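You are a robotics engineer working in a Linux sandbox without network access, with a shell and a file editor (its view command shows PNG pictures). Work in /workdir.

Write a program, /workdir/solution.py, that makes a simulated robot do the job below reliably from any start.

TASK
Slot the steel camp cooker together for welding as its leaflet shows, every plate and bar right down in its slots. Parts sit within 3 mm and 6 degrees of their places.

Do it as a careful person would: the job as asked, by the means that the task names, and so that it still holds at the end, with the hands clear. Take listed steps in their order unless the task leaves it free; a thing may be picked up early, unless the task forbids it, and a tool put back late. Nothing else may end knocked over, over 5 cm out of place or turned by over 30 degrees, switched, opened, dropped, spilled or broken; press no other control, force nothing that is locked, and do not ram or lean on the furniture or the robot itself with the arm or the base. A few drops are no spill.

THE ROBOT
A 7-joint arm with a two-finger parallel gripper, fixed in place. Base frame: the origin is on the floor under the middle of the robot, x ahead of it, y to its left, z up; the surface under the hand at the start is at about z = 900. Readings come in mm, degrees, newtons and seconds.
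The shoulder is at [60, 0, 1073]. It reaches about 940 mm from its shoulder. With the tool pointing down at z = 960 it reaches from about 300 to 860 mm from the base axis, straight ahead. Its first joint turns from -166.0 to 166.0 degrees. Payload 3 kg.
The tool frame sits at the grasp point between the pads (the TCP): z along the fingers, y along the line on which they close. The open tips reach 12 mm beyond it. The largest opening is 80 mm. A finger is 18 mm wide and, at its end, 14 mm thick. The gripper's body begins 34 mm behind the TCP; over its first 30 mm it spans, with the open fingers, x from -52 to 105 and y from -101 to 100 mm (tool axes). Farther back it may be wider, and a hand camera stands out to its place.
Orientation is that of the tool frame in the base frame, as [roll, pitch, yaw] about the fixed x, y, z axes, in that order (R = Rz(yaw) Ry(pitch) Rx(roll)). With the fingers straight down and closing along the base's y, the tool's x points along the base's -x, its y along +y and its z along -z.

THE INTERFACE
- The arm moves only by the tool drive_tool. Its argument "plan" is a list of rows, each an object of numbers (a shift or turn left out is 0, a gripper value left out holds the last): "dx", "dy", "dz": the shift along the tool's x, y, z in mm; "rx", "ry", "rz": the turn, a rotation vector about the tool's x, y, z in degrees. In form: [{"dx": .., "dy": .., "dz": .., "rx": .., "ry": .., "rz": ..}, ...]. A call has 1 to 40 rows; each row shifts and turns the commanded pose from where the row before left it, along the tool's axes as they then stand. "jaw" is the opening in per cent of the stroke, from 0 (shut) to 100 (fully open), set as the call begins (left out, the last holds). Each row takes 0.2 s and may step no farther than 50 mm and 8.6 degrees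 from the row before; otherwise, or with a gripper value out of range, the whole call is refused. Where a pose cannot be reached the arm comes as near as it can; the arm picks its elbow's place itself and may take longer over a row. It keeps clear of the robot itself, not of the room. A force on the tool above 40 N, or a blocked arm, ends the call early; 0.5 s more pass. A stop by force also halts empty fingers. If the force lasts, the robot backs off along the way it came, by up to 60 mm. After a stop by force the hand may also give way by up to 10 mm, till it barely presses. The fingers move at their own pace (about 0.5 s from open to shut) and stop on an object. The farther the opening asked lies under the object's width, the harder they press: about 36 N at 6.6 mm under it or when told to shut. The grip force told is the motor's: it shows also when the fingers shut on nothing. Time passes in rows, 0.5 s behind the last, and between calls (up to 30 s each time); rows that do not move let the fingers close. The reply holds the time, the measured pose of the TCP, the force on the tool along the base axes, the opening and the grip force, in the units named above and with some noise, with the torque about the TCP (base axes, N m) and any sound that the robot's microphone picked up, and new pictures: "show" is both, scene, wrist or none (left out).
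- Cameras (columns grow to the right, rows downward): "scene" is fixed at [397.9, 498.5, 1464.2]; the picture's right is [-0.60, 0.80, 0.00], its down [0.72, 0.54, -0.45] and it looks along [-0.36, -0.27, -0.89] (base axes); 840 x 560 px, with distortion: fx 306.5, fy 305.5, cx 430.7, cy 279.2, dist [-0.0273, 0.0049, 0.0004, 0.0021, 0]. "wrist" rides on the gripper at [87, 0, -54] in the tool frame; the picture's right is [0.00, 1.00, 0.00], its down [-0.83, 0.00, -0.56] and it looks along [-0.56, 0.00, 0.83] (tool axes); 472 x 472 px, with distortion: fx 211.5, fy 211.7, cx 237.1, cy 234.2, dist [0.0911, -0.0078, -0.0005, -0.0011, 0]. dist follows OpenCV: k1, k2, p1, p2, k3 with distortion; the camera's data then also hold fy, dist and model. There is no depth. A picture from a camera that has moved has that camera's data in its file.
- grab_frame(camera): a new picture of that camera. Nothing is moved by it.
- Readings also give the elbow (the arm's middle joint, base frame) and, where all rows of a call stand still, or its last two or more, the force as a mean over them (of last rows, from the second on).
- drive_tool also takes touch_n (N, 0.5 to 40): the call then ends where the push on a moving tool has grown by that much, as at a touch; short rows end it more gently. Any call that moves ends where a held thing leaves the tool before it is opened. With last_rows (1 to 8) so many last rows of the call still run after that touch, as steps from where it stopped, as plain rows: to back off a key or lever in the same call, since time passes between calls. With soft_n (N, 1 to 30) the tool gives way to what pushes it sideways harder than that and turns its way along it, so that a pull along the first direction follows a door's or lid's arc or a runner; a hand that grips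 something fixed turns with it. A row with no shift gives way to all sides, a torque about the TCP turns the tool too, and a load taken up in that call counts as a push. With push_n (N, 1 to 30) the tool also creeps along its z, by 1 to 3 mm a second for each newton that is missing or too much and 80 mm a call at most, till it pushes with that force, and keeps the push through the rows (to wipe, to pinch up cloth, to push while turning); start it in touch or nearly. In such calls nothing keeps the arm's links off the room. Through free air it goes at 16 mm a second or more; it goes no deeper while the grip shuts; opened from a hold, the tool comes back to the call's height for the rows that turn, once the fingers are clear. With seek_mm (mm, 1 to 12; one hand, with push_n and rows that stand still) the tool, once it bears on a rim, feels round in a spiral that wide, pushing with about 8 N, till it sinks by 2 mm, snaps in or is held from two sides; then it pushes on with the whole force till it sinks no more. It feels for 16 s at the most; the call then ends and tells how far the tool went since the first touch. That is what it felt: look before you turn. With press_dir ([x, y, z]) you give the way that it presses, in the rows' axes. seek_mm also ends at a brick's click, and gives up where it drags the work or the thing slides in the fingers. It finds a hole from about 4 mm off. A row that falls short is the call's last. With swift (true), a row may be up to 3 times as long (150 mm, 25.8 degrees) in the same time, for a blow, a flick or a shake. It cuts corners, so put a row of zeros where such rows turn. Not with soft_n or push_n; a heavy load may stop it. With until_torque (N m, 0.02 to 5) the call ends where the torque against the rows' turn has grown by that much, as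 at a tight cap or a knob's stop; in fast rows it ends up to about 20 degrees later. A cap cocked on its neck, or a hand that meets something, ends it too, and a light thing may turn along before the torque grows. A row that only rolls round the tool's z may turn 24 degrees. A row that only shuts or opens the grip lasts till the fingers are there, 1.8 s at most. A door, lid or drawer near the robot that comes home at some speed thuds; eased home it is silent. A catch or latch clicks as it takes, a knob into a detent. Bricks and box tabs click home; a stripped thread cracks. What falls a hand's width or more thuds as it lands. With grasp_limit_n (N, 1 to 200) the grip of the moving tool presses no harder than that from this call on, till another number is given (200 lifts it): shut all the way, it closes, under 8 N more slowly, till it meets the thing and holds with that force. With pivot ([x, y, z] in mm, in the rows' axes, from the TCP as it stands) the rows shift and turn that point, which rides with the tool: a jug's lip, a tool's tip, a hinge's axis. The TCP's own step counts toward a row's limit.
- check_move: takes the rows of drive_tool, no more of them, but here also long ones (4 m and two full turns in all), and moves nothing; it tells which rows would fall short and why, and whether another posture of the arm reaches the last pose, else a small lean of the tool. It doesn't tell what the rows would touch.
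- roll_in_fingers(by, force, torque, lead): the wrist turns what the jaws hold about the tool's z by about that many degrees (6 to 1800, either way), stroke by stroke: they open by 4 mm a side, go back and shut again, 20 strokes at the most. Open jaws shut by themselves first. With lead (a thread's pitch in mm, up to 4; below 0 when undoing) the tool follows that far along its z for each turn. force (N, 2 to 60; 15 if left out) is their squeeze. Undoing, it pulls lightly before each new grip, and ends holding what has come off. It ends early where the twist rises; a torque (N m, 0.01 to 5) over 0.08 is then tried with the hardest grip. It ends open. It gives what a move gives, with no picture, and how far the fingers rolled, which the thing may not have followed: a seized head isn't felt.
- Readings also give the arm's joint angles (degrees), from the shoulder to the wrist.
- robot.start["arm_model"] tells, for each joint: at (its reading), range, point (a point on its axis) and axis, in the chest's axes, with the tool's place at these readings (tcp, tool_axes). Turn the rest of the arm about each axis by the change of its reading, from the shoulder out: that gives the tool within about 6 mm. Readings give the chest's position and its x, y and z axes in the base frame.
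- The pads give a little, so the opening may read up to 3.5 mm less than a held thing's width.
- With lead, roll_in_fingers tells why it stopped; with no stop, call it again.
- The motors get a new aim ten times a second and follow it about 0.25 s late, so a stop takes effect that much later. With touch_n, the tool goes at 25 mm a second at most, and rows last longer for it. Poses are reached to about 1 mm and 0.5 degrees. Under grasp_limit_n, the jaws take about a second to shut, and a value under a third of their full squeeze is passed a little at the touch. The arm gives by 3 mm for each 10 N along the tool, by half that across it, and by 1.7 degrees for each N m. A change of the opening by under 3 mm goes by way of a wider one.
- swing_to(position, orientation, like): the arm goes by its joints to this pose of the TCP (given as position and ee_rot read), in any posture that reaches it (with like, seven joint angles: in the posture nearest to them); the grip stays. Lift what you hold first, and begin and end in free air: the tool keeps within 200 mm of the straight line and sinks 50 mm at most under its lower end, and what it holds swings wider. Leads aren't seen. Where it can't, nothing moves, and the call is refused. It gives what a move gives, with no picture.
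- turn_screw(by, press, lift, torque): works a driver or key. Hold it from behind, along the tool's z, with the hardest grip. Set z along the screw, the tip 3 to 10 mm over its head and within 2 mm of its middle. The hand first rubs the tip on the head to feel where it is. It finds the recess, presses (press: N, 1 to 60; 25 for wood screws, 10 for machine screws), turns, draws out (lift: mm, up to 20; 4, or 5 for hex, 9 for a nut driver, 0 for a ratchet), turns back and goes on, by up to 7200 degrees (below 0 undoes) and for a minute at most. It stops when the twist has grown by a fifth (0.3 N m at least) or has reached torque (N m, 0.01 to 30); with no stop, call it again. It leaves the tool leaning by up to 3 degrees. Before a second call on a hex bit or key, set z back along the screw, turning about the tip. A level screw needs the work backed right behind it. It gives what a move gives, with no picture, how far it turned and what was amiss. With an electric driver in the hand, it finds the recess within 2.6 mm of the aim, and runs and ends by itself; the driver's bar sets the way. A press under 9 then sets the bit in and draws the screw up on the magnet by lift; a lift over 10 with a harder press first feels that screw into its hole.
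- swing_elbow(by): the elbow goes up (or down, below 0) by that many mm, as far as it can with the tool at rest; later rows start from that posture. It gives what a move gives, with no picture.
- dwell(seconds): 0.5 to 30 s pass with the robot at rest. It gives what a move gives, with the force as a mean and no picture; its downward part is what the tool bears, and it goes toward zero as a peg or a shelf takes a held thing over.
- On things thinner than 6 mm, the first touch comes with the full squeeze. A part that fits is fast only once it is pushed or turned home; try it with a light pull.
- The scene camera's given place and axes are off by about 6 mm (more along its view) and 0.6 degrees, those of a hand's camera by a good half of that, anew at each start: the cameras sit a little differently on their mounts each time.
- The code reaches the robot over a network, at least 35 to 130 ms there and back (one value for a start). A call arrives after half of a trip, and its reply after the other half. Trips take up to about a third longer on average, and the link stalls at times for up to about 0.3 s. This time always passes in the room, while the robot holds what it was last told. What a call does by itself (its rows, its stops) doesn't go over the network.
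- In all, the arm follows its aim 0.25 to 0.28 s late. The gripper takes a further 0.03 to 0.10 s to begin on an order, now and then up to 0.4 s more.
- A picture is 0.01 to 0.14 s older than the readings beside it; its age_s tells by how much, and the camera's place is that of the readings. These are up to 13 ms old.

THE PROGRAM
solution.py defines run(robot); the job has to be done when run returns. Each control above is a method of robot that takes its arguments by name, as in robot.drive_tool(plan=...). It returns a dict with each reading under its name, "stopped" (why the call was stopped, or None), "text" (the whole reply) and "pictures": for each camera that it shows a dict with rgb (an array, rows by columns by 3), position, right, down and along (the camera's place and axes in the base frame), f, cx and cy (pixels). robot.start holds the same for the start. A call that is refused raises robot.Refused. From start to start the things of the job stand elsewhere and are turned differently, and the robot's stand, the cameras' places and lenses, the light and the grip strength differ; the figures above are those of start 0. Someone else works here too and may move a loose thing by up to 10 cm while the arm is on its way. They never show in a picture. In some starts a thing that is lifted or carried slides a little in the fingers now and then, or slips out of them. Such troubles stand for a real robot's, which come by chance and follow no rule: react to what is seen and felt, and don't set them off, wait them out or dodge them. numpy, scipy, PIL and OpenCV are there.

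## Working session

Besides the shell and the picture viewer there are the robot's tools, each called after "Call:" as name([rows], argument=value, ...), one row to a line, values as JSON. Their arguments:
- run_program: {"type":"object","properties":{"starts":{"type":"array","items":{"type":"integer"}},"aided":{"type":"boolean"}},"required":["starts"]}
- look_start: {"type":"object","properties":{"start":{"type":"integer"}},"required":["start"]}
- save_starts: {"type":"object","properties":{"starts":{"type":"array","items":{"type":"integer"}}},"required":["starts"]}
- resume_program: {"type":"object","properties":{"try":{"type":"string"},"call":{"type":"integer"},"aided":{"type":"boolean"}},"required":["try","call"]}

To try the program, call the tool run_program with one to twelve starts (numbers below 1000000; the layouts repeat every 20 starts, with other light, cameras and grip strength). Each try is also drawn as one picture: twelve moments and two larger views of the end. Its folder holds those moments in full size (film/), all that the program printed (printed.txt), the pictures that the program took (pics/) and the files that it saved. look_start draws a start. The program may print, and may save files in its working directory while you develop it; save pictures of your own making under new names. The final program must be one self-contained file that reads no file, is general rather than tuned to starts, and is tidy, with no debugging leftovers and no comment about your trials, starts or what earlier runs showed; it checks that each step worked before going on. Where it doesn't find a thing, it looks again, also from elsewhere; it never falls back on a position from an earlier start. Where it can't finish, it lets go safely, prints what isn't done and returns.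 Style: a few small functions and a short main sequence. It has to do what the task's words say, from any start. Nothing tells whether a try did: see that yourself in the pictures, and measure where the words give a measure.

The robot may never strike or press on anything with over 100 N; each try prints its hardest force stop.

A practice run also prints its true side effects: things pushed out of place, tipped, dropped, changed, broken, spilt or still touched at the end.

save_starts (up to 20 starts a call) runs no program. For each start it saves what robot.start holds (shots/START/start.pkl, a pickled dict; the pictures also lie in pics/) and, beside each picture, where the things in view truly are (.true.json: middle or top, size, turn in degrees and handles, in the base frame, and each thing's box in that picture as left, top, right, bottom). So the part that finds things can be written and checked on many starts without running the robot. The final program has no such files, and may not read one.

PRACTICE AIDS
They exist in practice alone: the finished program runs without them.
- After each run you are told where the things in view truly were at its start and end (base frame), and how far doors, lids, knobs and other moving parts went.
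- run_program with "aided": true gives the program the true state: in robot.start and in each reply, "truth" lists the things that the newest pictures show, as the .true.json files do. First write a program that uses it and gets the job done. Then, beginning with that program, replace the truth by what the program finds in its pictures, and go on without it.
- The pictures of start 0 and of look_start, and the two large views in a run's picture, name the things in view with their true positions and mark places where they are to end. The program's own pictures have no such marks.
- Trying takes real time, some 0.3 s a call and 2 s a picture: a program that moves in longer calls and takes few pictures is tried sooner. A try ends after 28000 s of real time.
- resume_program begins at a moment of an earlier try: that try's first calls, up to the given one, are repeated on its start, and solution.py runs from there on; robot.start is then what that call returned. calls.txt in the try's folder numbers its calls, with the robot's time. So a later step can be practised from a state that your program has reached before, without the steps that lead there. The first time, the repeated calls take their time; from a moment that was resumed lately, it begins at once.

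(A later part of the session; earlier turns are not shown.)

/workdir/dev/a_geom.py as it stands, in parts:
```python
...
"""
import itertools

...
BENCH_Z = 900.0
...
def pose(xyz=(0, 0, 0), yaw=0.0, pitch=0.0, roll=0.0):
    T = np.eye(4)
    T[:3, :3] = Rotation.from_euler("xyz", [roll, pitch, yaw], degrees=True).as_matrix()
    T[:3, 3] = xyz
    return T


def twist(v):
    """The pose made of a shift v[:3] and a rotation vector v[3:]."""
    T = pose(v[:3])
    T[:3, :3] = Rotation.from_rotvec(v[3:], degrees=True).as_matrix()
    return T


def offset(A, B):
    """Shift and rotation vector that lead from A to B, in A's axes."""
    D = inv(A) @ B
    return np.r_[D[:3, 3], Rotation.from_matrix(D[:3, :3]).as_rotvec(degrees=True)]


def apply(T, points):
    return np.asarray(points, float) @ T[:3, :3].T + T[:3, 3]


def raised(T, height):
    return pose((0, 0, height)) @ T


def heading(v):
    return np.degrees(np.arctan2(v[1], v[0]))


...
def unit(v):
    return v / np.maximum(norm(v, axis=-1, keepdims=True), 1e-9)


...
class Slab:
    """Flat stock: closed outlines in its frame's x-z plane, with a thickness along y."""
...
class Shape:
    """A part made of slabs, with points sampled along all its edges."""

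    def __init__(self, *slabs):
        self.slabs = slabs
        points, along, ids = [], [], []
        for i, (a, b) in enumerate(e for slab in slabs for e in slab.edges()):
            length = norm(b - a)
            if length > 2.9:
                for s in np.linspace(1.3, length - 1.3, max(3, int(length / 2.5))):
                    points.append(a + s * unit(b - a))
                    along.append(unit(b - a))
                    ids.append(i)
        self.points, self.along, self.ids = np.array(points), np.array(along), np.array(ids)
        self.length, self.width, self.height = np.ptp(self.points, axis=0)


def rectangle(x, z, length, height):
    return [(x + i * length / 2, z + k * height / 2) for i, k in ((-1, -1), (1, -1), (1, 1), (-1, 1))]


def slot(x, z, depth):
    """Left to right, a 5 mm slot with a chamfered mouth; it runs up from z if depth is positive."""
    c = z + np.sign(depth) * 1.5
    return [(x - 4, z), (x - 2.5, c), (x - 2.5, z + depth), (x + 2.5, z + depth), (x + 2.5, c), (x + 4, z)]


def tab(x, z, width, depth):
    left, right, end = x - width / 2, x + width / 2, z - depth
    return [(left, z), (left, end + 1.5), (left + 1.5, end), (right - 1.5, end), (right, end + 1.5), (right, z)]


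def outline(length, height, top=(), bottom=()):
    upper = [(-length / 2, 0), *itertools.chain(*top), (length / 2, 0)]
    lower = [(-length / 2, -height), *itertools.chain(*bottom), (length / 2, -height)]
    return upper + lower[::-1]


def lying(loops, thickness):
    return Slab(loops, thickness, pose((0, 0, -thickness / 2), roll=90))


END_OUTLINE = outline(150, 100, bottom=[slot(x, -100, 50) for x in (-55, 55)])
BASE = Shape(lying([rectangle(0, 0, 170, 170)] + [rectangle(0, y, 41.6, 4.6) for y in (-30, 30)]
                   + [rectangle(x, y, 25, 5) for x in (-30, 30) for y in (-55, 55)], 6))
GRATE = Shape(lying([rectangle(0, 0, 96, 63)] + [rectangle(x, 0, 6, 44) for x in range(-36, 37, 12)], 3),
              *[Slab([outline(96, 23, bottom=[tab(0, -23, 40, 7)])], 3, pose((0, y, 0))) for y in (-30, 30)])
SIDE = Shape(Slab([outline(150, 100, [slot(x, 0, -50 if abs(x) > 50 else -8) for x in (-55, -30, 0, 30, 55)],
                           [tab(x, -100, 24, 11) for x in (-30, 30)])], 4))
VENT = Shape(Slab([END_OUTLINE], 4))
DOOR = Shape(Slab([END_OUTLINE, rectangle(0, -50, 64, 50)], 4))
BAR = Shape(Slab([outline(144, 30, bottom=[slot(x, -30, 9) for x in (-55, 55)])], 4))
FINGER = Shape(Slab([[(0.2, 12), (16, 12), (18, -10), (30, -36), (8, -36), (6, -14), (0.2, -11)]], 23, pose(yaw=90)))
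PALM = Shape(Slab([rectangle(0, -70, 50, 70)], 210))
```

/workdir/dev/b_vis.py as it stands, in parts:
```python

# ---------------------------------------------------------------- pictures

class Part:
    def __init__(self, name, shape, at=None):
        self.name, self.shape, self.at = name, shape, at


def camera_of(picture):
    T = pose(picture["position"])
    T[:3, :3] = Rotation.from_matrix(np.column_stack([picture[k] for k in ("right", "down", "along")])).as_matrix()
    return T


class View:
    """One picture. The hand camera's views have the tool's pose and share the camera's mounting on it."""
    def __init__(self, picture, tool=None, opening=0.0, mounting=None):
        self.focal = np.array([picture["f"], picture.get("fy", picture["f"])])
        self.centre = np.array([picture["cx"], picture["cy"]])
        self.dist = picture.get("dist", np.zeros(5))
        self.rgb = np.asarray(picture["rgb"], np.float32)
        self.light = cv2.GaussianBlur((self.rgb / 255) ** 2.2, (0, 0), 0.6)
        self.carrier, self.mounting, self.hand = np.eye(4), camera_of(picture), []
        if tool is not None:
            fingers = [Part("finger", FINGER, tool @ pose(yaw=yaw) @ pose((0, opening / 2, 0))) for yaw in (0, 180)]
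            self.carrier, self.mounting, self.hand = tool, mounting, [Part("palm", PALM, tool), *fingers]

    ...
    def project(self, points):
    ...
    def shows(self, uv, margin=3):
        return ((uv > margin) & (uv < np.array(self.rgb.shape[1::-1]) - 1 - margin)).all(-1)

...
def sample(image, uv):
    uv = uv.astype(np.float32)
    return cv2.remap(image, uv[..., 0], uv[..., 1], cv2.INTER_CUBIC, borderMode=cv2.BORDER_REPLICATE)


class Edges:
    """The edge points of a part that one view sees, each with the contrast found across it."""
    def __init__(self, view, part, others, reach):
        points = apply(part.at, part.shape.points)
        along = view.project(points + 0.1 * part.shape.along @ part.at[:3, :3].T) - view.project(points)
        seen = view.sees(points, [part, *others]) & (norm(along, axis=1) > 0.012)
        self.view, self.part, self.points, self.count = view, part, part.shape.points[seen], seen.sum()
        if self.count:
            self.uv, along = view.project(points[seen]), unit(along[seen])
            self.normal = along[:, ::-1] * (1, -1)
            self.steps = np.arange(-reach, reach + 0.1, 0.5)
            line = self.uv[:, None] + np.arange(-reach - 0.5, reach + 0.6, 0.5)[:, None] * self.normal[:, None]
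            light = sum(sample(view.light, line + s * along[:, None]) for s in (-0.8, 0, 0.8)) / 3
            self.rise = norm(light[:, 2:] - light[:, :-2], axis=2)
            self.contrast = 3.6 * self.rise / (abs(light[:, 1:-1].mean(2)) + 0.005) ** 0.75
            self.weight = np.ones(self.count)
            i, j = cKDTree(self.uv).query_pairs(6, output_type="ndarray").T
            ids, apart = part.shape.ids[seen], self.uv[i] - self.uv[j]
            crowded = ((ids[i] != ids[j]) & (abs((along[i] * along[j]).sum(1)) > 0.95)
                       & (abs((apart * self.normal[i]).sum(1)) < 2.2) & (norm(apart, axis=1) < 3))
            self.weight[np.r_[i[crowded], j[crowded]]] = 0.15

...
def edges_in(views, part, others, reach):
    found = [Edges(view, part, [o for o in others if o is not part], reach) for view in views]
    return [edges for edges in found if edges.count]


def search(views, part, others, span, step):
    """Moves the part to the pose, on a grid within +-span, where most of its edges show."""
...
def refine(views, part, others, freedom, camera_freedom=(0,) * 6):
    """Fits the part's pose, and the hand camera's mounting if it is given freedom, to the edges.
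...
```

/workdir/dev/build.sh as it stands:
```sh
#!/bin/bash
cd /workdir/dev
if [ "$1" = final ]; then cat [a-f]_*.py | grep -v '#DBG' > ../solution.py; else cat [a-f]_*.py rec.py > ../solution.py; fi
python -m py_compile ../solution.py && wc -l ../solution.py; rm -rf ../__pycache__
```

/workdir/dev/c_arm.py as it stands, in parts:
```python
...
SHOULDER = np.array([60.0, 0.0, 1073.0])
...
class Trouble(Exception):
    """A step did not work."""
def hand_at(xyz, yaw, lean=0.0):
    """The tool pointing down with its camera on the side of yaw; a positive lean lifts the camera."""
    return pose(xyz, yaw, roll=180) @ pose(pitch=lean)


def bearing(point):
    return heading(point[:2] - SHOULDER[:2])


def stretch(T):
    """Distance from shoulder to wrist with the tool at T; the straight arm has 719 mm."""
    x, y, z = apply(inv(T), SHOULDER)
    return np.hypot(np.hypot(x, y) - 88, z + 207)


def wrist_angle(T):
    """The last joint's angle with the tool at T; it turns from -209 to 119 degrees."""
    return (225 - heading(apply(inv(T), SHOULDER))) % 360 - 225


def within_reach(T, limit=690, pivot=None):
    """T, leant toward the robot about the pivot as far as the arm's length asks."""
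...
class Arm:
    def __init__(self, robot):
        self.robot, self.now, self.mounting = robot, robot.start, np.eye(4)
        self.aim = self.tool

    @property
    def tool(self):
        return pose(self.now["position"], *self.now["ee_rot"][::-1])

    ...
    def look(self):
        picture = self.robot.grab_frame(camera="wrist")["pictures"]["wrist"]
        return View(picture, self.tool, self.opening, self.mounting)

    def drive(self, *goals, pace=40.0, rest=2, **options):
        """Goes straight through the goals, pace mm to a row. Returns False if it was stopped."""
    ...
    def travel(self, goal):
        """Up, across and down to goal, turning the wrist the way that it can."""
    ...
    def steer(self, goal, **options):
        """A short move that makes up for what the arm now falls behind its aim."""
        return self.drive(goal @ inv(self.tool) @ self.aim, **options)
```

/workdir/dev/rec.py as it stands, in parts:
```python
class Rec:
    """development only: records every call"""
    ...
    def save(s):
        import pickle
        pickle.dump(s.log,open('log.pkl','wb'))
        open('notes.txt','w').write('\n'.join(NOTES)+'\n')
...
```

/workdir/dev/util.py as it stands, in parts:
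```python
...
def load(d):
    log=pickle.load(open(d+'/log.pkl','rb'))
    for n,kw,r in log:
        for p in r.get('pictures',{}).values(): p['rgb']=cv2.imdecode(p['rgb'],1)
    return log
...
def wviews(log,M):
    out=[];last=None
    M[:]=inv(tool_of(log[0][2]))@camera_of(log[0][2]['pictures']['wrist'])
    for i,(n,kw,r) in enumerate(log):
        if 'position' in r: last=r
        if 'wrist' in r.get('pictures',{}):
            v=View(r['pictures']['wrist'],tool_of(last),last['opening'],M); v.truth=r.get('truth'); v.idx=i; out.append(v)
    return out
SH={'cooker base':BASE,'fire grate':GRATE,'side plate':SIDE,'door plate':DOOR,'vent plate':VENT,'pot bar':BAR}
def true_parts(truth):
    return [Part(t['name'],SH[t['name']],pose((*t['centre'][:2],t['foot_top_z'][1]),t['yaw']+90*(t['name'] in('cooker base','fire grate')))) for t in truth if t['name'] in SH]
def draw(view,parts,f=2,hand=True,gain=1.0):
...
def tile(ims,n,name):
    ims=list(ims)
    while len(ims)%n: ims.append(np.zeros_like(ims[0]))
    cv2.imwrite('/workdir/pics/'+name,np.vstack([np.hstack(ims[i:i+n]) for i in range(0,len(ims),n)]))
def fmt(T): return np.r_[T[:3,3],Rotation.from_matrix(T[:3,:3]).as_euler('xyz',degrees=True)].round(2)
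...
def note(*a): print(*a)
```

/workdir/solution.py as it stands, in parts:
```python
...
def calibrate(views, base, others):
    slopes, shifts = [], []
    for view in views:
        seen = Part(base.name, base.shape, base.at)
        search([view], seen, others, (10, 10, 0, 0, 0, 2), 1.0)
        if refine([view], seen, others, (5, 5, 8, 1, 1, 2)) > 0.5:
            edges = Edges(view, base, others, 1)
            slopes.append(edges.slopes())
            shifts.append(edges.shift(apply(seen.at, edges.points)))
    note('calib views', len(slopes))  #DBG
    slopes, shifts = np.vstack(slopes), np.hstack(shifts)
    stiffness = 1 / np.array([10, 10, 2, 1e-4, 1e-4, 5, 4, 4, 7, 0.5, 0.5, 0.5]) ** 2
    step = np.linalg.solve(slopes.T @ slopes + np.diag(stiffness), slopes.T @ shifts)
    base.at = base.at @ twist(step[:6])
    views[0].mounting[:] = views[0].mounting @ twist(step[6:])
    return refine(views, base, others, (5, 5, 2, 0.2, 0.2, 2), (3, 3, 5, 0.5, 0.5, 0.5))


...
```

View /workdir/pics/o.png

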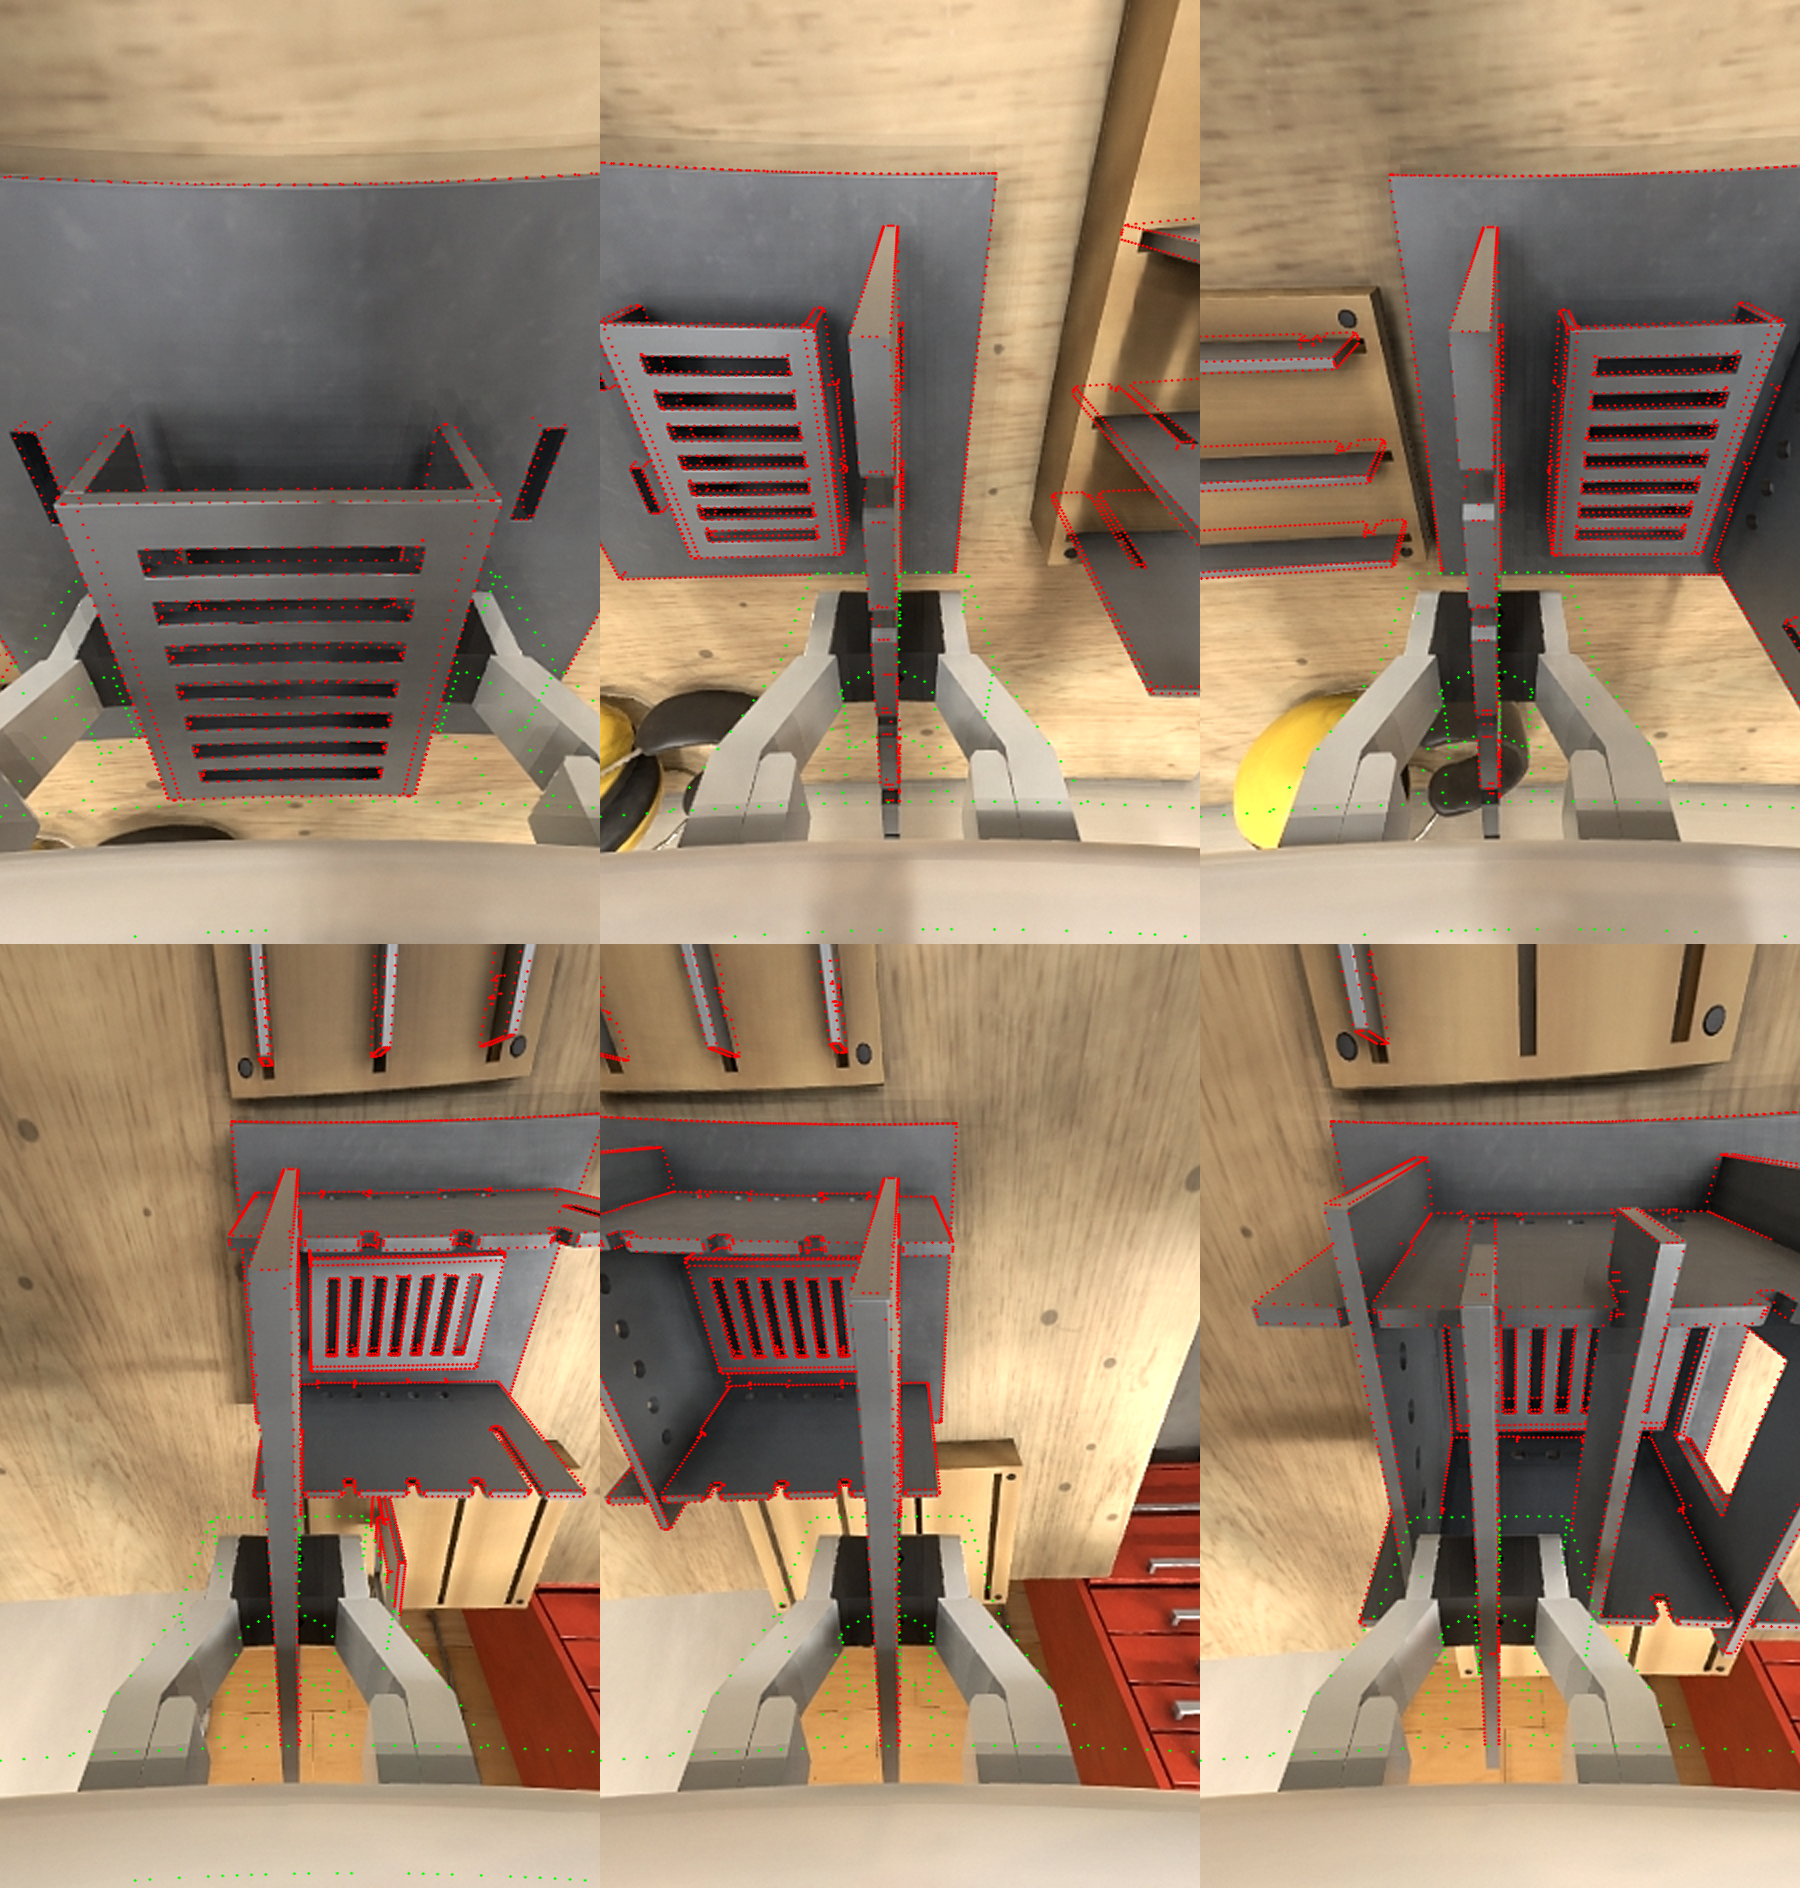

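```bash
cd /workdir/dev; python - <<'E'
s=open('a_geom.py').read()
s=s.replace("rectangle(0, -70, 50, 70)], 210","rectangle(0, -69, 28, 70)], 210")
s=s.replace('''    """A part made of slabs, with points sampled along all its edges."""

    def __init__(self, *slabs):
        self.slabs = slabs
''','''    """A part made of slabs, with points sampled along all its edges.

    As it is laid out, its top is so high over the bench, and a rack hides it up to rim.
    """

    def __init__(self, *slabs, top=0.0, rim=0.0):
        self.slabs, self.top, self.rim = slabs, BENCH_Z + top, BENCH_Z + rim
''')
a=s.index("END_OUTLINE ="); b=s.index("FINGER =")
s=s[:a]+'''END_OUTLINE = outline(150, 100, bottom=[slot(x, -100, 50) for x in (-55, 55)])
BASE = Shape(lying([rectangle(0, 0, 170, 170)] + [rectangle(0, y, 41.6, 4.6) for y in (-30, 30)]
                   + [rectangle(x, y, 25, 5) for x in (-30, 30) for y in (-55, 55)], 6), top=26)
GRATE = Shape(lying([rectangle(0, 0, 96, 63)] + [rectangle(x, 0, 6, 44) for x in range(-36, 37, 12)], 3),
              *[Slab([outline(96, 20, bottom=[tab(0, -20, 40, 7)])], 3, pose((0, y, -3))) for y in (-30, 30)], top=30)
SIDE = Shape(Slab([outline(150, 100, [slot(x, 0, -50 if abs(x) > 50 else -8) for x in (-55, -30, 0, 30, 55)],
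                           [tab(x, -100, 24, 11) for x in (-30, 30)])], 4), top=115, rim=30)
VENT = Shape(Slab([END_OUTLINE], 4), top=104, rim=30)
DOOR = Shape(Slab([END_OUTLINE, rectangle(0, -50, 64, 50)], 4), top=104, rim=30)
BAR = Shape(Slab([outline(144, 30, bottom=[slot(x, -30, 9) for x in (-55, 55)])], 4), top=34, rim=18)
'''+s[b:]
open('a_geom.py','w').write(s)

s=open('b_vis.py').read()
s=s.replace('''    def __init__(self, name, shape, at=None):
        self.name, self.shape, self.at = name, shape, at
''','''    def __init__(self, shape, at):
        self.shape, self.at = shape, at
''').replace('Part("finger", ','Part(').replace('Part("palm", ','Part(')
s=s.replace("& (norm(along, axis=1) > 0.012)\n","& (norm(along, axis=1) > 0.012) & (points[:, 2] > part.shape.rim)\n")
open('b_vis.py','w').write(s)

s=open('c_arm.py').read()
s=s.replace('''        self.robot, self.now, self.mounting = robot, robot.start, np.eye(4)
        self.aim = self.tool
''','''        self.robot, self.now = robot, robot.start
        self.aim, self.mounting = self.tool, inv(self.tool) @ camera_of(self.now["pictures"]["wrist"])
''').replace('''        picture = self.robot.grab_frame(camera="wrist")["pictures"]["wrist"]
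        return View(picture, self.tool, self.opening, self.mounting)
''','''        self.drive(rest=1, show="wrist")
        return View(self.now["pictures"]["wrist"], self.tool, self.opening, self.mounting)

    def look_at(self, point, side, lean, height, slant):
        """A picture from that high over the point and slant degrees off, toward side from its bearing."""
        yaw = bearing(point) + side
        eye = apply(pose(point, yaw), (height * np.tan(np.radians(slant)), 0, height))
        self.travel(within_reach(hand_at(eye, yaw, lean) @ pose(-self.mounting[:3, 3])))
        return self.look()
''')
open('c_arm.py','w').write(s)
for f in ('util.py','rec.py'):
    s=open(f).read()
    s=s.replace("Part(t['name'],SH","Part(SH")
    if f=='util.py': s+="Part.name=property(lambda p:[k for k,v in SH.items() if v is p.shape][0])\n"
    open(f,'w').write(s)
E
cat > d_find.py <<'E'


# ---------------------------------------------------------------- finding the parts

CELL = 2.0
GOOD_FIT = 0.58
SURVEY = [(180, 10, 400, 22), (100, 15, 340, 20), (100, 0, 200, 25), (150, 15, 230, 12),
          (230, -10, 190, 35), (275, 15, 340, 20), (345, 0, 200, 20)]
CLOSER_LOOK = [(250, 10, 300, 25), (190, 15, 300, 0), (120, 10, 300, 25)]


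def edge_map(views, points):
    """The views' mean edge strength on a level grid of points, as a vector at twice the edge's angle."""
    total, count = np.zeros((*points.shape[:2], 2), np.float32), np.zeros(points.shape[:2], np.float32)
    for view in views:
        uv = view.project(points)
        image, shown = sample(view.light ** 0.3, uv), view.shows(uv)
        gx, gy = cv2.Sobel(image, -1, 1, 0), cv2.Sobel(image, -1, 0, 1)
        edge = np.dstack([(gy * gy - gx * gx).sum(2), -2 * (gx * gy).sum(2)])
        total += edge * (shown / (norm(edge, axis=2) + 0.25))[..., None]
        count += shown
    return total / np.maximum(count, 0.6 * len(views))[..., None]


def likely_places(views, shape, centre, radius, row=(0,), count=4):
    """Upright poses around centre, best first, where the views show the tops of a row of that shape."""
    ticks = np.arange(-radius, radius, CELL)
    points = np.dstack(np.meshgrid(centre[0] + ticks, centre[1] + ticks, [shape.top]))
    edges, on_top = edge_map(views, points), shape.points[:, 2] > -0.01
    tops = np.vstack([shape.points[on_top] + (0, y, 0) for y in row])
    angles = np.tile(heading(shape.along[on_top].T), len(row))
    best, yaws = np.zeros((2, len(ticks), len(ticks)))
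    for yaw in range(0, 180, 3):
        cells, doubled = np.round(apply(pose(yaw=yaw), tops) / CELL).astype(int), np.radians(2 * (angles + yaw))
        half = abs(cells).max()
        kernel = np.zeros((2, 2 * half + 1, 2 * half + 1), np.float32)
        kernel[:, half + cells[:, 1], half + cells[:, 0]] = np.cos(doubled), np.sin(doubled)
        score = sum(cv2.filter2D(edges[..., i], -1, kernel[i], borderType=cv2.BORDER_CONSTANT) for i in (0, 1))
        yaws[score > best] = yaw
        best = np.maximum(best, score)
    for _ in range(count):
        peak = np.unravel_index(best.argmax(), best.shape)
        place = pose(points[peak], yaws[peak])
        yield place
        best[(abs(apply(inv(place), points)) < (shape.length, shape.width / 2 + 6, 1)).all(2)] = 0


def fit(views, part, others, span=4):
    """Fits a standing part that is at most span mm from where it is thought to be."""
    search(views, part, others, (span, span, 0, 0, 0, 2), 1.0)
    return refine(views, part, others, (3, 3, 1, 0.3, 0.2, 2))


def find_row(views, shape, centre, radius, others, row=(0,)):
    """The parts of that shape that stand side by side at the offsets in row; none if they aren't seen."""
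    for place in likely_places(views, shape, centre, radius, row):
        parts = [Part(shape, place @ pose((0, y, 0))) for y in row]
        agreement = min(fit(views, part, others + parts) for part in parts)
        note(' row', fmt(parts[0].at), round(agreement, 2))  #DBG
        if agreement > GOOD_FIT and all(norm((p.at - o.at)[:3, 3]) > 25 for p in parts for o in others):
            return parts
    return []


def calibrate(views, base):
    """Fits the hand camera's mounting, and the base, to views of the base from all round."""
    slopes, shifts = [np.zeros((1, 12))], [0]
    for view in views:
        seen = Part(BASE, base.at)
        search([view], seen, [], (18, 18, 0, 0, 0, 3), 1.5)
        search([view], seen, [], (4, 4, 15, 0, 0, 0), 1.0)
        if refine([view], seen, [], (5, 5, 8, 1, 1, 2)) > GOOD_FIT:
            edges = Edges(view, base, [], 1)
            slopes.append(edges.slopes())
            shifts.append(edges.shift(apply(seen.at, edges.points)))
    note('calib views', len(slopes) - 1)  #DBG
    slopes, shifts = np.vstack(slopes), np.hstack(shifts)
    stiffness = 1 / np.array([10, 10, 2, 1e-4, 1e-4, 5, 4, 4, 7, 0.5, 0.5, 0.5]) ** 2
    step = np.linalg.solve(slopes.T @ slopes + np.diag(stiffness), slopes.T @ shifts)
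    base.at = base.at @ twist(step[:6])
    views[0].mounting[:] = views[0].mounting @ twist(step[6:])
    return refine(views, base, [], (5, 5, 2, 0, 0, 2), (3, 3, 5, 0.5, 0.5, 0.5))


def find_base(arm):
    """Looks down on the places that the scene picture suggests, then around the hand's start."""
    start, scene = arm.tool[:3, 3], View(arm.robot.grab_frame(camera="scene")["pictures"]["scene"])
    spots = [place[:3, 3] for place in likely_places([scene], BASE, SHOULDER + (350, 0, 0), 750, count=3)]
    spots += [apply(pose((*SHOULDER[:2], BASE.top), bearing(start) + turn), (550, 0, 0)) for turn in (0, -35, 35)]
    for spot in [spot for spot in spots if 300 < norm((spot - SHOULDER)[:2]) < 850]:
        views = [arm.look_at(spot, *SURVEY[0])]
        base = Part(BASE, next(likely_places(views, BASE, spot, 400)))
        if fit(views, Part(BASE, base.at), []) > GOOD_FIT - 0.1:
            views += [arm.look_at(base.at[:3, 3], *how) for how in SURVEY[1:]]
            agreement = calibrate(views, base)
            note('base', fmt(base.at), round(agreement, 2), fmt(arm.mounting))  #DBG
            if agreement > GOOD_FIT + 0.1:
                return base, views
    raise Trouble("the base was not found")


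def find_parts(arm, base, views):
    """The loose parts: the grate on the bench, the plates and bars in their racks."""
    parts = []
    for shape, row in (SIDE, (-30, 30)), (VENT, (-30, 30)), (BAR, (-50, 0, 50)), (GRATE, (0,)):
        found = find_row(views, shape, base.at[:3, 3], 520, [base, *parts], row)
        for aside in (0, -260, 0), (0, 260, 0), (0, 0, 0):
            if not found:
                spot = apply(pose(base.at[:3, 3], bearing(base.at[:3, 3])), aside)
                found = find_row([arm.look_at(spot, *how) for how in CLOSER_LOOK], shape, spot, 360, [base, *parts], row)
        if not found:
            raise Trouble("not all the parts were found")
        parts += found
    ends = [part for part in parts if part.shape is VENT]
    between = (ends[0].at[:3, 3] + ends[1].at[:3, 3]) / 2
    views = [arm.look_at(between, 180, 15, 170, slant) for slant in (0, 25)]
    note('windows', [window_shown(views, end, parts) for end in ends])  #DBG
    max(ends, key=lambda end: window_shown(views, end, parts)).shape = DOOR
    return parts


def window_shown(views, plate, parts):
    """The mean contrast along the edges of the door's window, were this plate the door."""
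    found = edges_in(views, Part(DOOR, plate.at), [part for part in parts if part is not plate], 1)
    window = [(abs(edges.points[:, 0]) < 33) & (edges.points[:, 2] < -20) for edges in found]
    contrast = np.hstack([0] + [edges.contrast[inside].max(1) for edges, inside in zip(found, window)])
    return np.mean(contrast / (contrast + 0.5))


def clutter(views, centre):
    """Points over the bench around centre that may be taken up: no view shows bare wood behind them."""
    ticks = np.arange(-170, 171, 10)
    points = np.stack(np.meshgrid(centre[0] + ticks, centre[1] + ticks, BENCH_Z + np.arange(0, 160, 15)), -1)
    points = points.reshape(len(ticks) ** 2, -1, 3)
    taken = points[..., 2] > BENCH_Z + 40
    for view in views:
        uv = view.project(points)
        tint = unit(sample(cv2.GaussianBlur(view.rgb, (0, 0), 1), uv) + 5)
        wood = np.median(tint[:, 0], axis=0)
        taken &= ~(view.shows(uv) & (norm(tint - wood, axis=2) < 0.5 * norm(wood - unit(np.ones(3)))))
    return points[taken]
E
cat > e_job.py <<'E'


# ---------------------------------------------------------------- the job

# The leaflet's order. Seat: the part's pose on the base. Entry: how far it travels in its slots.
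# Depth: how far below its top it is gripped.
Step = namedtuple("Step", "name shape seat entry depth")
STEPS = [Step("grate", GRATE, pose((0, 0, 23)), 7, 8),
         Step("first side plate", SIDE, pose((0, 55, 100)), 11, 16),
         Step("second side plate", SIDE, pose((0, -55, 100)), 11, 16),
         Step("vent plate", VENT, pose((55, 0, 100), 90), 100, 16),
         Step("door plate", DOOR, pose((-55, 0, 100), 90), 100, 16),
         Step("first pot bar", BAR, pose((30, 0, 113), 90), 17, 2.5),
         Step("second pot bar", BAR, pose((0, 0, 113), 90), 17, 2.5),
         Step("third pot bar", BAR, pose((-30, 0, 113), 90), 17, 2.5)]

# Palm, wrist and camera with a margin, as corners of boxes in the tool frame.
HAND_BOXES = [((-36, -110, -105), (36, 110, -33)), ((-60, -55, -200), (60, 55, -55)), ((30, -32, -105), (126, 32, -38))]


def awkwardness(T, obstacles):
    """How bad a tool pose is: near the end of the arm's reach or of the wrist's turn, or against something."""
    local = apply(inv(T), obstacles)
    hits = sum(((local > low) & (local < high)).all(1).sum() for low, high in HAND_BOXES)
    turn = abs(wrist_angle(T) + 45)
    return 2 * hits + max(0, stretch(raised(T, 25)) - 706) + 5 * max(0, turn - 157) + 0.002 * turn


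class Cooker:
    def __init__(self, arm):
        self.arm, self.held = arm, None
        self.base, views = find_base(arm)
        if apply(inv(self.base.at), SHOULDER)[0] > 0:
            self.base.at = self.base.at @ pose(yaw=180)
        self.loose = find_parts(arm, self.base, views)
        self.parts = [self.base, *self.loose]

    def others(self, part):
        return [other for other in self.parts if other is not part]

    def holds(self, part):
        return self.held is not None and abs(self.arm.opening - part.shape.width) < 2

    def plan(self, part, step, obstacles):
        """The grip (tool in the part's frame) and the way round on the base that suit the arm best."""
        obstacles = np.vstack([obstacles] + [apply(other.at, other.shape.points) for other in self.others(part)])
        choices = []
        shifts = (0, -12, 12, -24, 24) if part.shape is GRATE else (0,)
        for shift, yaw, lean, turn in itertools.product(shifts, (0, 180), (0, 7, -7, 14, -14, 20, -20), (0, 180)):
            grip, seat = hand_at((shift, 0, -step.depth), yaw, lean), step.seat @ pose(yaw=turn)
            cost = sum(awkwardness(T @ grip, obstacles) for T in (part.at, self.base.at @ seat))
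            choices.append((cost + 0.3 * abs(shift) + 0.2 * abs(lean) - 0.05 * lean, grip, seat))
        note(' plan', min(c[0] for c in choices), fmt(min(choices, key=lambda choice: choice[0])[1]))  #DBG
        return min(choices, key=lambda choice: choice[0])[1:]

    def find_again(self, part):
        """Looks for the part around its last known place. Returns the views."""
        spot = np.r_[part.at[:2, 3], BASE.top]
        views = [self.arm.look_at(spot, *how) for how in CLOSER_LOOK]
        if fit(views, part, self.parts) < GOOD_FIT:
            found = find_row(views, part.shape, spot, 300, self.others(part))
            if not found:
                raise Trouble("it is not standing where it can be picked up")
            part.at = found[0].at
        return views

    def pick(self, part, grip):
        arm = self.arm
        arm.grip(min(78, part.shape.width + 24))
        arm.travel(within_reach(raised(part.at @ grip, 60), 712))
        for height in (30, 0, 0):
            was, agreement = part.at, refine([arm.look()], part, self.parts, (1.5, 3, 0.5, 0.3, 0.1, 2))
            note(' pick fit', fmt(part.at), round(agreement, 2))  #DBG
            if agreement < GOOD_FIT:
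                part.at = was
                raise Trouble("it is no longer where it was")
            if not arm.steer(within_reach(raised(part.at @ grip, height), 715), pace=4, touch_n=6):
                raise Trouble("the hand met something")
        note(' before close', offset(part.at @ grip, arm.tool), arm.load, arm.now['joint angles'])  #DBG
        arm.grip(0)
        note(' closed', offset(part.at @ grip, arm.tool), arm.load, arm.opening)  #DBG
        self.held = inv(grip) @ twist(offset(arm.tool @ inv(grip), part.at) * (1, 0, 1, 0, 1, 0))
        lifted = self.holds(part) and arm.drive(within_reach(raised(arm.aim, 30), 715), pace=5, touch_n=25)
        note(' lifted', arm.load, arm.opening)  #DBG
        if not (lifted and self.holds(part)):
            raise Trouble("it did not come up in the fingers")

    def measure(self, part, over):
        """Sees, from two places over the seat, how the part lies in the fingers and whether the base has moved."""
        arm, views = self.arm, []
        for aside in (14, 0):
            goal = within_reach(over @ pose((aside, 0, aside)) @ inv(self.held), 712)
            arm.drive(goal, pace=8) if views else arm.travel(goal)
            views.append(arm.look())
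        views[0].carrier, views[0].hand = views[1].carrier, views[1].hand
        part.at = arm.tool @ self.held
        was = part.at  #DBG
        search(views, part, [], (12, 0, 12, 0, 10, 0), 1.0)
        note(' searched', offset(was, part.at))  #DBG
        agreement = refine(views, part, [], (3, 0.1, 3, 0.05, 3, 0.05))
        note(' in hand', offset(was, part.at), round(agreement, 2), arm.load, arm.opening, arm.now['joint angles'], len(arm.robot.log))  #DBG
        part.at = was  #DBG
        agreement = refine(views, part, [], (3, 0.1, 3, 0.05, 3, 0.05))  #DBG
        note(' unsearched', offset(was, part.at), round(agreement, 2), 'true', truth_offset(arm, was))  #DBG
        self.held = inv(arm.tool) @ part.at
        seen = Part(BASE, self.base.at)
        agreement = refine(views[1:], seen, self.others(self.base), (2, 2, 0, 0, 0, 1))
        note(' base moved', offset(self.base.at, seen.at), round(agreement, 2))  #DBG

    def lower_into(self, part, place, entry):
        """Lines the held part up over its slots, feels it in and presses it home."""
        arm, foot = self.arm, pose((0, 0, -part.shape.height))

        def goal(height, aside=0.0):
            return within_reach(place @ pose((0, aside, height)) @ inv(self.held), 713, apply(place @ foot, (0, 0, entry)))

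        def miss():
            return offset(place @ foot, arm.tool @ self.held @ foot)

        lag = offset(arm.tool, arm.aim)
        for i, height in enumerate((12, 8, 5, 3, 6, 3, 6, 3, 6, 3)):
            arm.drive(goal(entry + height) @ twist(lag), pace=3, rest=3)
            x, y, _, _, _, yaw = abs(miss())
            if i > 1 and x < 0.8 and y + 0.7 * yaw < 0.4:
                break
            lag += 0.6 * (offset(arm.tool, arm.aim) - lag)
        note('  at', i, miss(), arm.load)  #DBG
        free = arm.load
        for aside in (0, -0.8, -1.6, 0.4, 1.0, 1.8, 2.6, 3.4, -1.0, -1.8, -2.6, -3.4):
            arm.drive(goal(entry - 2.5, aside) @ twist(lag), pace=1.5, rest=3)
            note('  probe', aside, miss(), arm.load - free)  #DBG
            if (arm.load - free)[2] < 2:
                break
        else:
            raise Trouble("it does not enter its slots")
        aside = miss()[1] if aside else 0
        arm.drive(*[goal(height, aside) @ twist(lag) for height in np.linspace(entry - 3, -4, 6)], pace=1.5, rest=3, touch_n=20)
        note('  down', miss(), arm.load - free)  #DBG
        if miss()[2] > 2.5:
            raise Trouble("it sticks in its slots")
        arm.drive(pose((arm.load - free)[:3] * (0.15, 0.15, 0.2)) @ arm.aim, pace=1.5, rest=3)
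        note('  relax', miss(), arm.load - free)  #DBG

    def let_go(self, part):
        self.held = None
        self.arm.grip(part.shape.width + 8)
        self.arm.drive(within_reach(raised(self.arm.aim, 45), 715), pace=8)

    def is_seated(self, views, part, seat):
        agreement = refine(views, part, self.parts, (2, 2, 2, 2, 2, 2))
        error = offset(self.base.at @ seat, part.at)
        note(' placed', error, round(agreement, 2))  #DBG
        return agreement > GOOD_FIT and norm(error[:3]) < 2.5 and norm(error[3:]) < 4

    def mount(self, step):
        arm = self.arm
        part = min((p for p in self.loose if p.shape is step.shape), key=lambda p: norm(p.at[:3, 3] - SHOULDER))
        note(step.name, 'call', len(arm.robot.log), 't', arm.now['time'])  #DBG
        for attempt in range(5):
            try:
                if not self.holds(part):
                    obstacles = np.zeros((0, 3))
                    if attempt or part.shape is GRATE:
                        obstacles = clutter(self.find_again(part), part.at[:3, 3])
                    grip, seat = self.plan(part, step, obstacles)
                    self.pick(part, grip)
                self.measure(part, raised(self.base.at @ seat, step.entry + 30))
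                self.lower_into(part, self.base.at @ seat, step.entry)
                self.let_go(part)
                part.at = self.base.at @ seat
                if self.is_seated([arm.look()], part, seat):
                    self.loose.remove(part)
                    return
            except Trouble as trouble:
                print(f"{step.name}: {trouble}")
                note('TROUBLE', trouble, len(arm.robot.log))  #DBG
        raise Trouble(f"the {step.name} could not be put in")


def run(robot):
    robot = Rec(robot)  #DBG
    try:
        arm = Arm(robot)
        cooker = Cooker(arm)
        for step in STEPS:
            cooker.mount(step)
        arm.look_at(cooker.base.at[:3, 3], *CLOSER_LOOK[0])
    except Trouble as trouble:
        print(trouble)
    finally:  #DBG
        robot.save()  #DBG
E
sed -i 's/^import itertools/import itertools\nfrom collections import namedtuple/' a_geom.py
cat >> rec.py <<'E'
def truth_offset(arm,T):
    tr=[t for t in arm.now.get('truth') or [] if t['name'] in SH and t['name']!='cooker base']
    if not tr: return None
    t=min(tr,key=lambda t:norm(apply(inv(T),t['centre'])+(0,0,SH[t['name']].height/2)))
    return apply(inv(T),t['centre'])+(0,0,SH[t['name']].height/2), t.get('tilt')
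E
cat > t14.py <<'E'
from util import *
import util
for d in sorted(glob.glob('/workdir/runs/006_*')):
    log=load(d); M=np.eye(4); V=wviews(log,M); P=true_parts(V[1].truth)
    vs=[V[i] for i in (1,2,3,10,11,7,6)]; t=time.time()
    b=Part(BASE,next(likely_places(vs[:1],BASE,P[0].at[:3,3],400))); a=fit(vs[:1],Part(BASE,b.at),[])
    N=[]; util.note=lambda *a:N.append(a[-1])
    print(d,round(a,2),round(calibrate(vs,b),2),fmt(b.at)-fmt(P[0].at))
    parts=[]
    for shape,row in (SIDE, (-30, 30)), (VENT, (-30, 30)), (BAR, (-50, 0, 50)), (GRATE, (0,)):
        parts+=find_row(vs,shape,b.at[:3,3],520,[b,*parts],row)
    print('   ',np.array(N),np.array([min(norm((p.at-q.at)[:3,3]) for q in P) for p in parts]),np.array([window_shown(vs,e,parts) for e in parts if e.shape is VENT]),round(time.time()-t))
E
python t14.py; ./build.sh
```

```text
/workdir/runs/006_start0 0.96 0.89 [ -0.64  -0.3   -0.78   0.    -0.   180.03]
    [7.   0.85 0.89 0.85 0.8 ] [1.02 0.92 0.72 1.22 1.42 1.66 1.31 0.72] [0.48 0.69] 16
/workdir/runs/006_start1 0.82 0.84 [-0.44 -0.43 -0.92  0.    0.    0.4 ]
    [7.   0.71 0.77 0.75 0.82] [0.91 1.   0.53 1.   2.59 1.55 1.41 1.56] [0.31 0.6 ] 16
/workdir/runs/006_start10 0.64 0.78 [ 0.09  0.02 -0.29  0.    0.   -0.38]
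    [7.   0.7  0.75 0.83 0.76] [0.31 0.69 0.2  0.77 1.61 1.35 1.49 1.1 ] [0.31 0.57] 13
/workdir/runs/006_start11 0.8 0.84 [-0.09 -0.03 -0.35 -0.   -0.   -0.01]
    [7.   0.79 0.77 0.88 0.72] [0.72 0.85 1.07 1.05 1.44 1.   1.19 1.26] [0.33 0.61] 14
/workdir/runs/006_start13 0.56 0.79 [-0.31  0.23 -0.12  0.    0.   -0.43]
    [4.   0.72 0.41 0.7  0.79 0.72] [0.22 0.43 0.68 0.24 1.26 0.68 0.44 0.92] [0.32 0.59] 13
/workdir/runs/006_start15 0.85 0.87 [ 0.17 -0.48 -0.4   0.   -0.    0.21]
    [7.   0.78 0.76 0.88 0.82] [1.2  0.55 0.99 0.35 1.32 1.55 0.88 1.42] [0.42 0.7 ] 14
/workdir/runs/006_start17 0.68 0.85 [ 0.17  0.19  0.09  0.   -0.   -0.7 ]
    [7.   0.77 0.72 0.86 0.81] [1.04 0.69 0.77 1.09 1.41 1.43 0.84 0.66] [0.31 0.6 ] 15
/workdir/runs/006_start19 0.9 0.87 [ -0.18  -0.12  -0.31   0.    -0.   179.72]
    [7.   0.87 0.47 0.86 0.94 0.82] [0.84 1.05 0.64 0.75 1.28 0.55 1.8  0.93] [0.33 0.69] 17
/workdir/runs/006_start6 0.72 0.83 [ 0.4  -0.31  0.28  0.   -0.   -0.33]
    [7.   0.68 0.71 0.88 0.77] [0.39 0.83 1.33 0.89 0.73 0.92 1.37 0.8 ] [0.46 0.62] 16
/workdir/runs/006_start8 0.82 0.83 [ 0.37 -0.26  0.47 -0.   -0.    0.19]
    [7.   0.77 0.77 0.86 0.84] [1.1  1.17 1.34 0.85 1.29 0.37 1.06 0.52] [0.38 0.64] 17
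770 ../solution.py
```

```bash
cd /workdir/dev; python - <<'E'
s=open('d_find.py').read()
s=s.replace('''def calibrate(views, base):''','''def base_as_seen(view, near):
    """Where one view, from a camera that may sit some way off, shows the base; None if it doesn't."""
    seen = Part(BASE, near)
    search([view], seen, [], (21, 21, 0, 0, 0, 3), 1.5)
    search([view], seen, [], (15, 15, 18, 0, 0, 0), 1.5)
    return seen.at if refine([view], seen, [], (5, 5, 8, 1, 1, 2)) > GOOD_FIT else None


def calibrate(views, base):''')
s=s.replace('''        seen = Part(BASE, base.at)
        search([view], seen, [], (18, 18, 0, 0, 0, 3), 1.5)
        search([view], seen, [], (4, 4, 15, 0, 0, 0), 1.0)
        if refine([view], seen, [], (5, 5, 8, 1, 1, 2)) > GOOD_FIT:
''','''        seen = base_as_seen(view, base.at)
        if seen is not None:
''').replace("apply(seen.at, edges.points)","apply(seen, edges.points)")
s=s.replace("if fit(views, Part(BASE, base.at), []) > GOOD_FIT - 0.1:","if base_as_seen(views[0], base.at) is not None:")
s=s.replace("            agreement = calibrate(views, base)\n","            calibrate(views, base)\n            agreement = calibrate(views, base)\n")
open('d_find.py','w').write(s)
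E
cat > t14.py <<'E'
from util import *
import util
for d in sorted(glob.glob('/workdir/runs/006_start1[03]')):
    log=load(d); M=np.eye(4); V=wviews(log,M); P=true_parts(V[1].truth)
    vs=[V[i] for i in (1,2,3,10,11,7,6)]; t=time.time()
    b=Part(BASE,next(likely_places(vs[:1],BASE,P[0].at[:3,3],400))); print(base_as_seen(vs[0],b.at) is not None)
    for i in (0,1): print(d,round(calibrate(vs,b),2),fmt(b.at)-fmt(P[0].at),time.time()-t)
E
python t14.py; ./build.sh
```

```text
True
calib views 7
/workdir/runs/006_start10 0.78 [ 0.08  0.01 -0.24  0.   -0.   -0.38] 2.706277847290039
calib views 7
/workdir/runs/006_start10 0.78 [ 0.08  0.01 -0.23  0.   -0.   -0.38] 3.990262746810913
True
calib views 6
/workdir/runs/006_start13 0.79 [-0.31  0.22  0.    0.   -0.   -0.42] 2.6844115257263184
calib views 7
/workdir/runs/006_start13 0.8 [-0.32  0.21  0.01  0.   -0.   -0.43] 3.9281198978424072
777 ../solution.py
```

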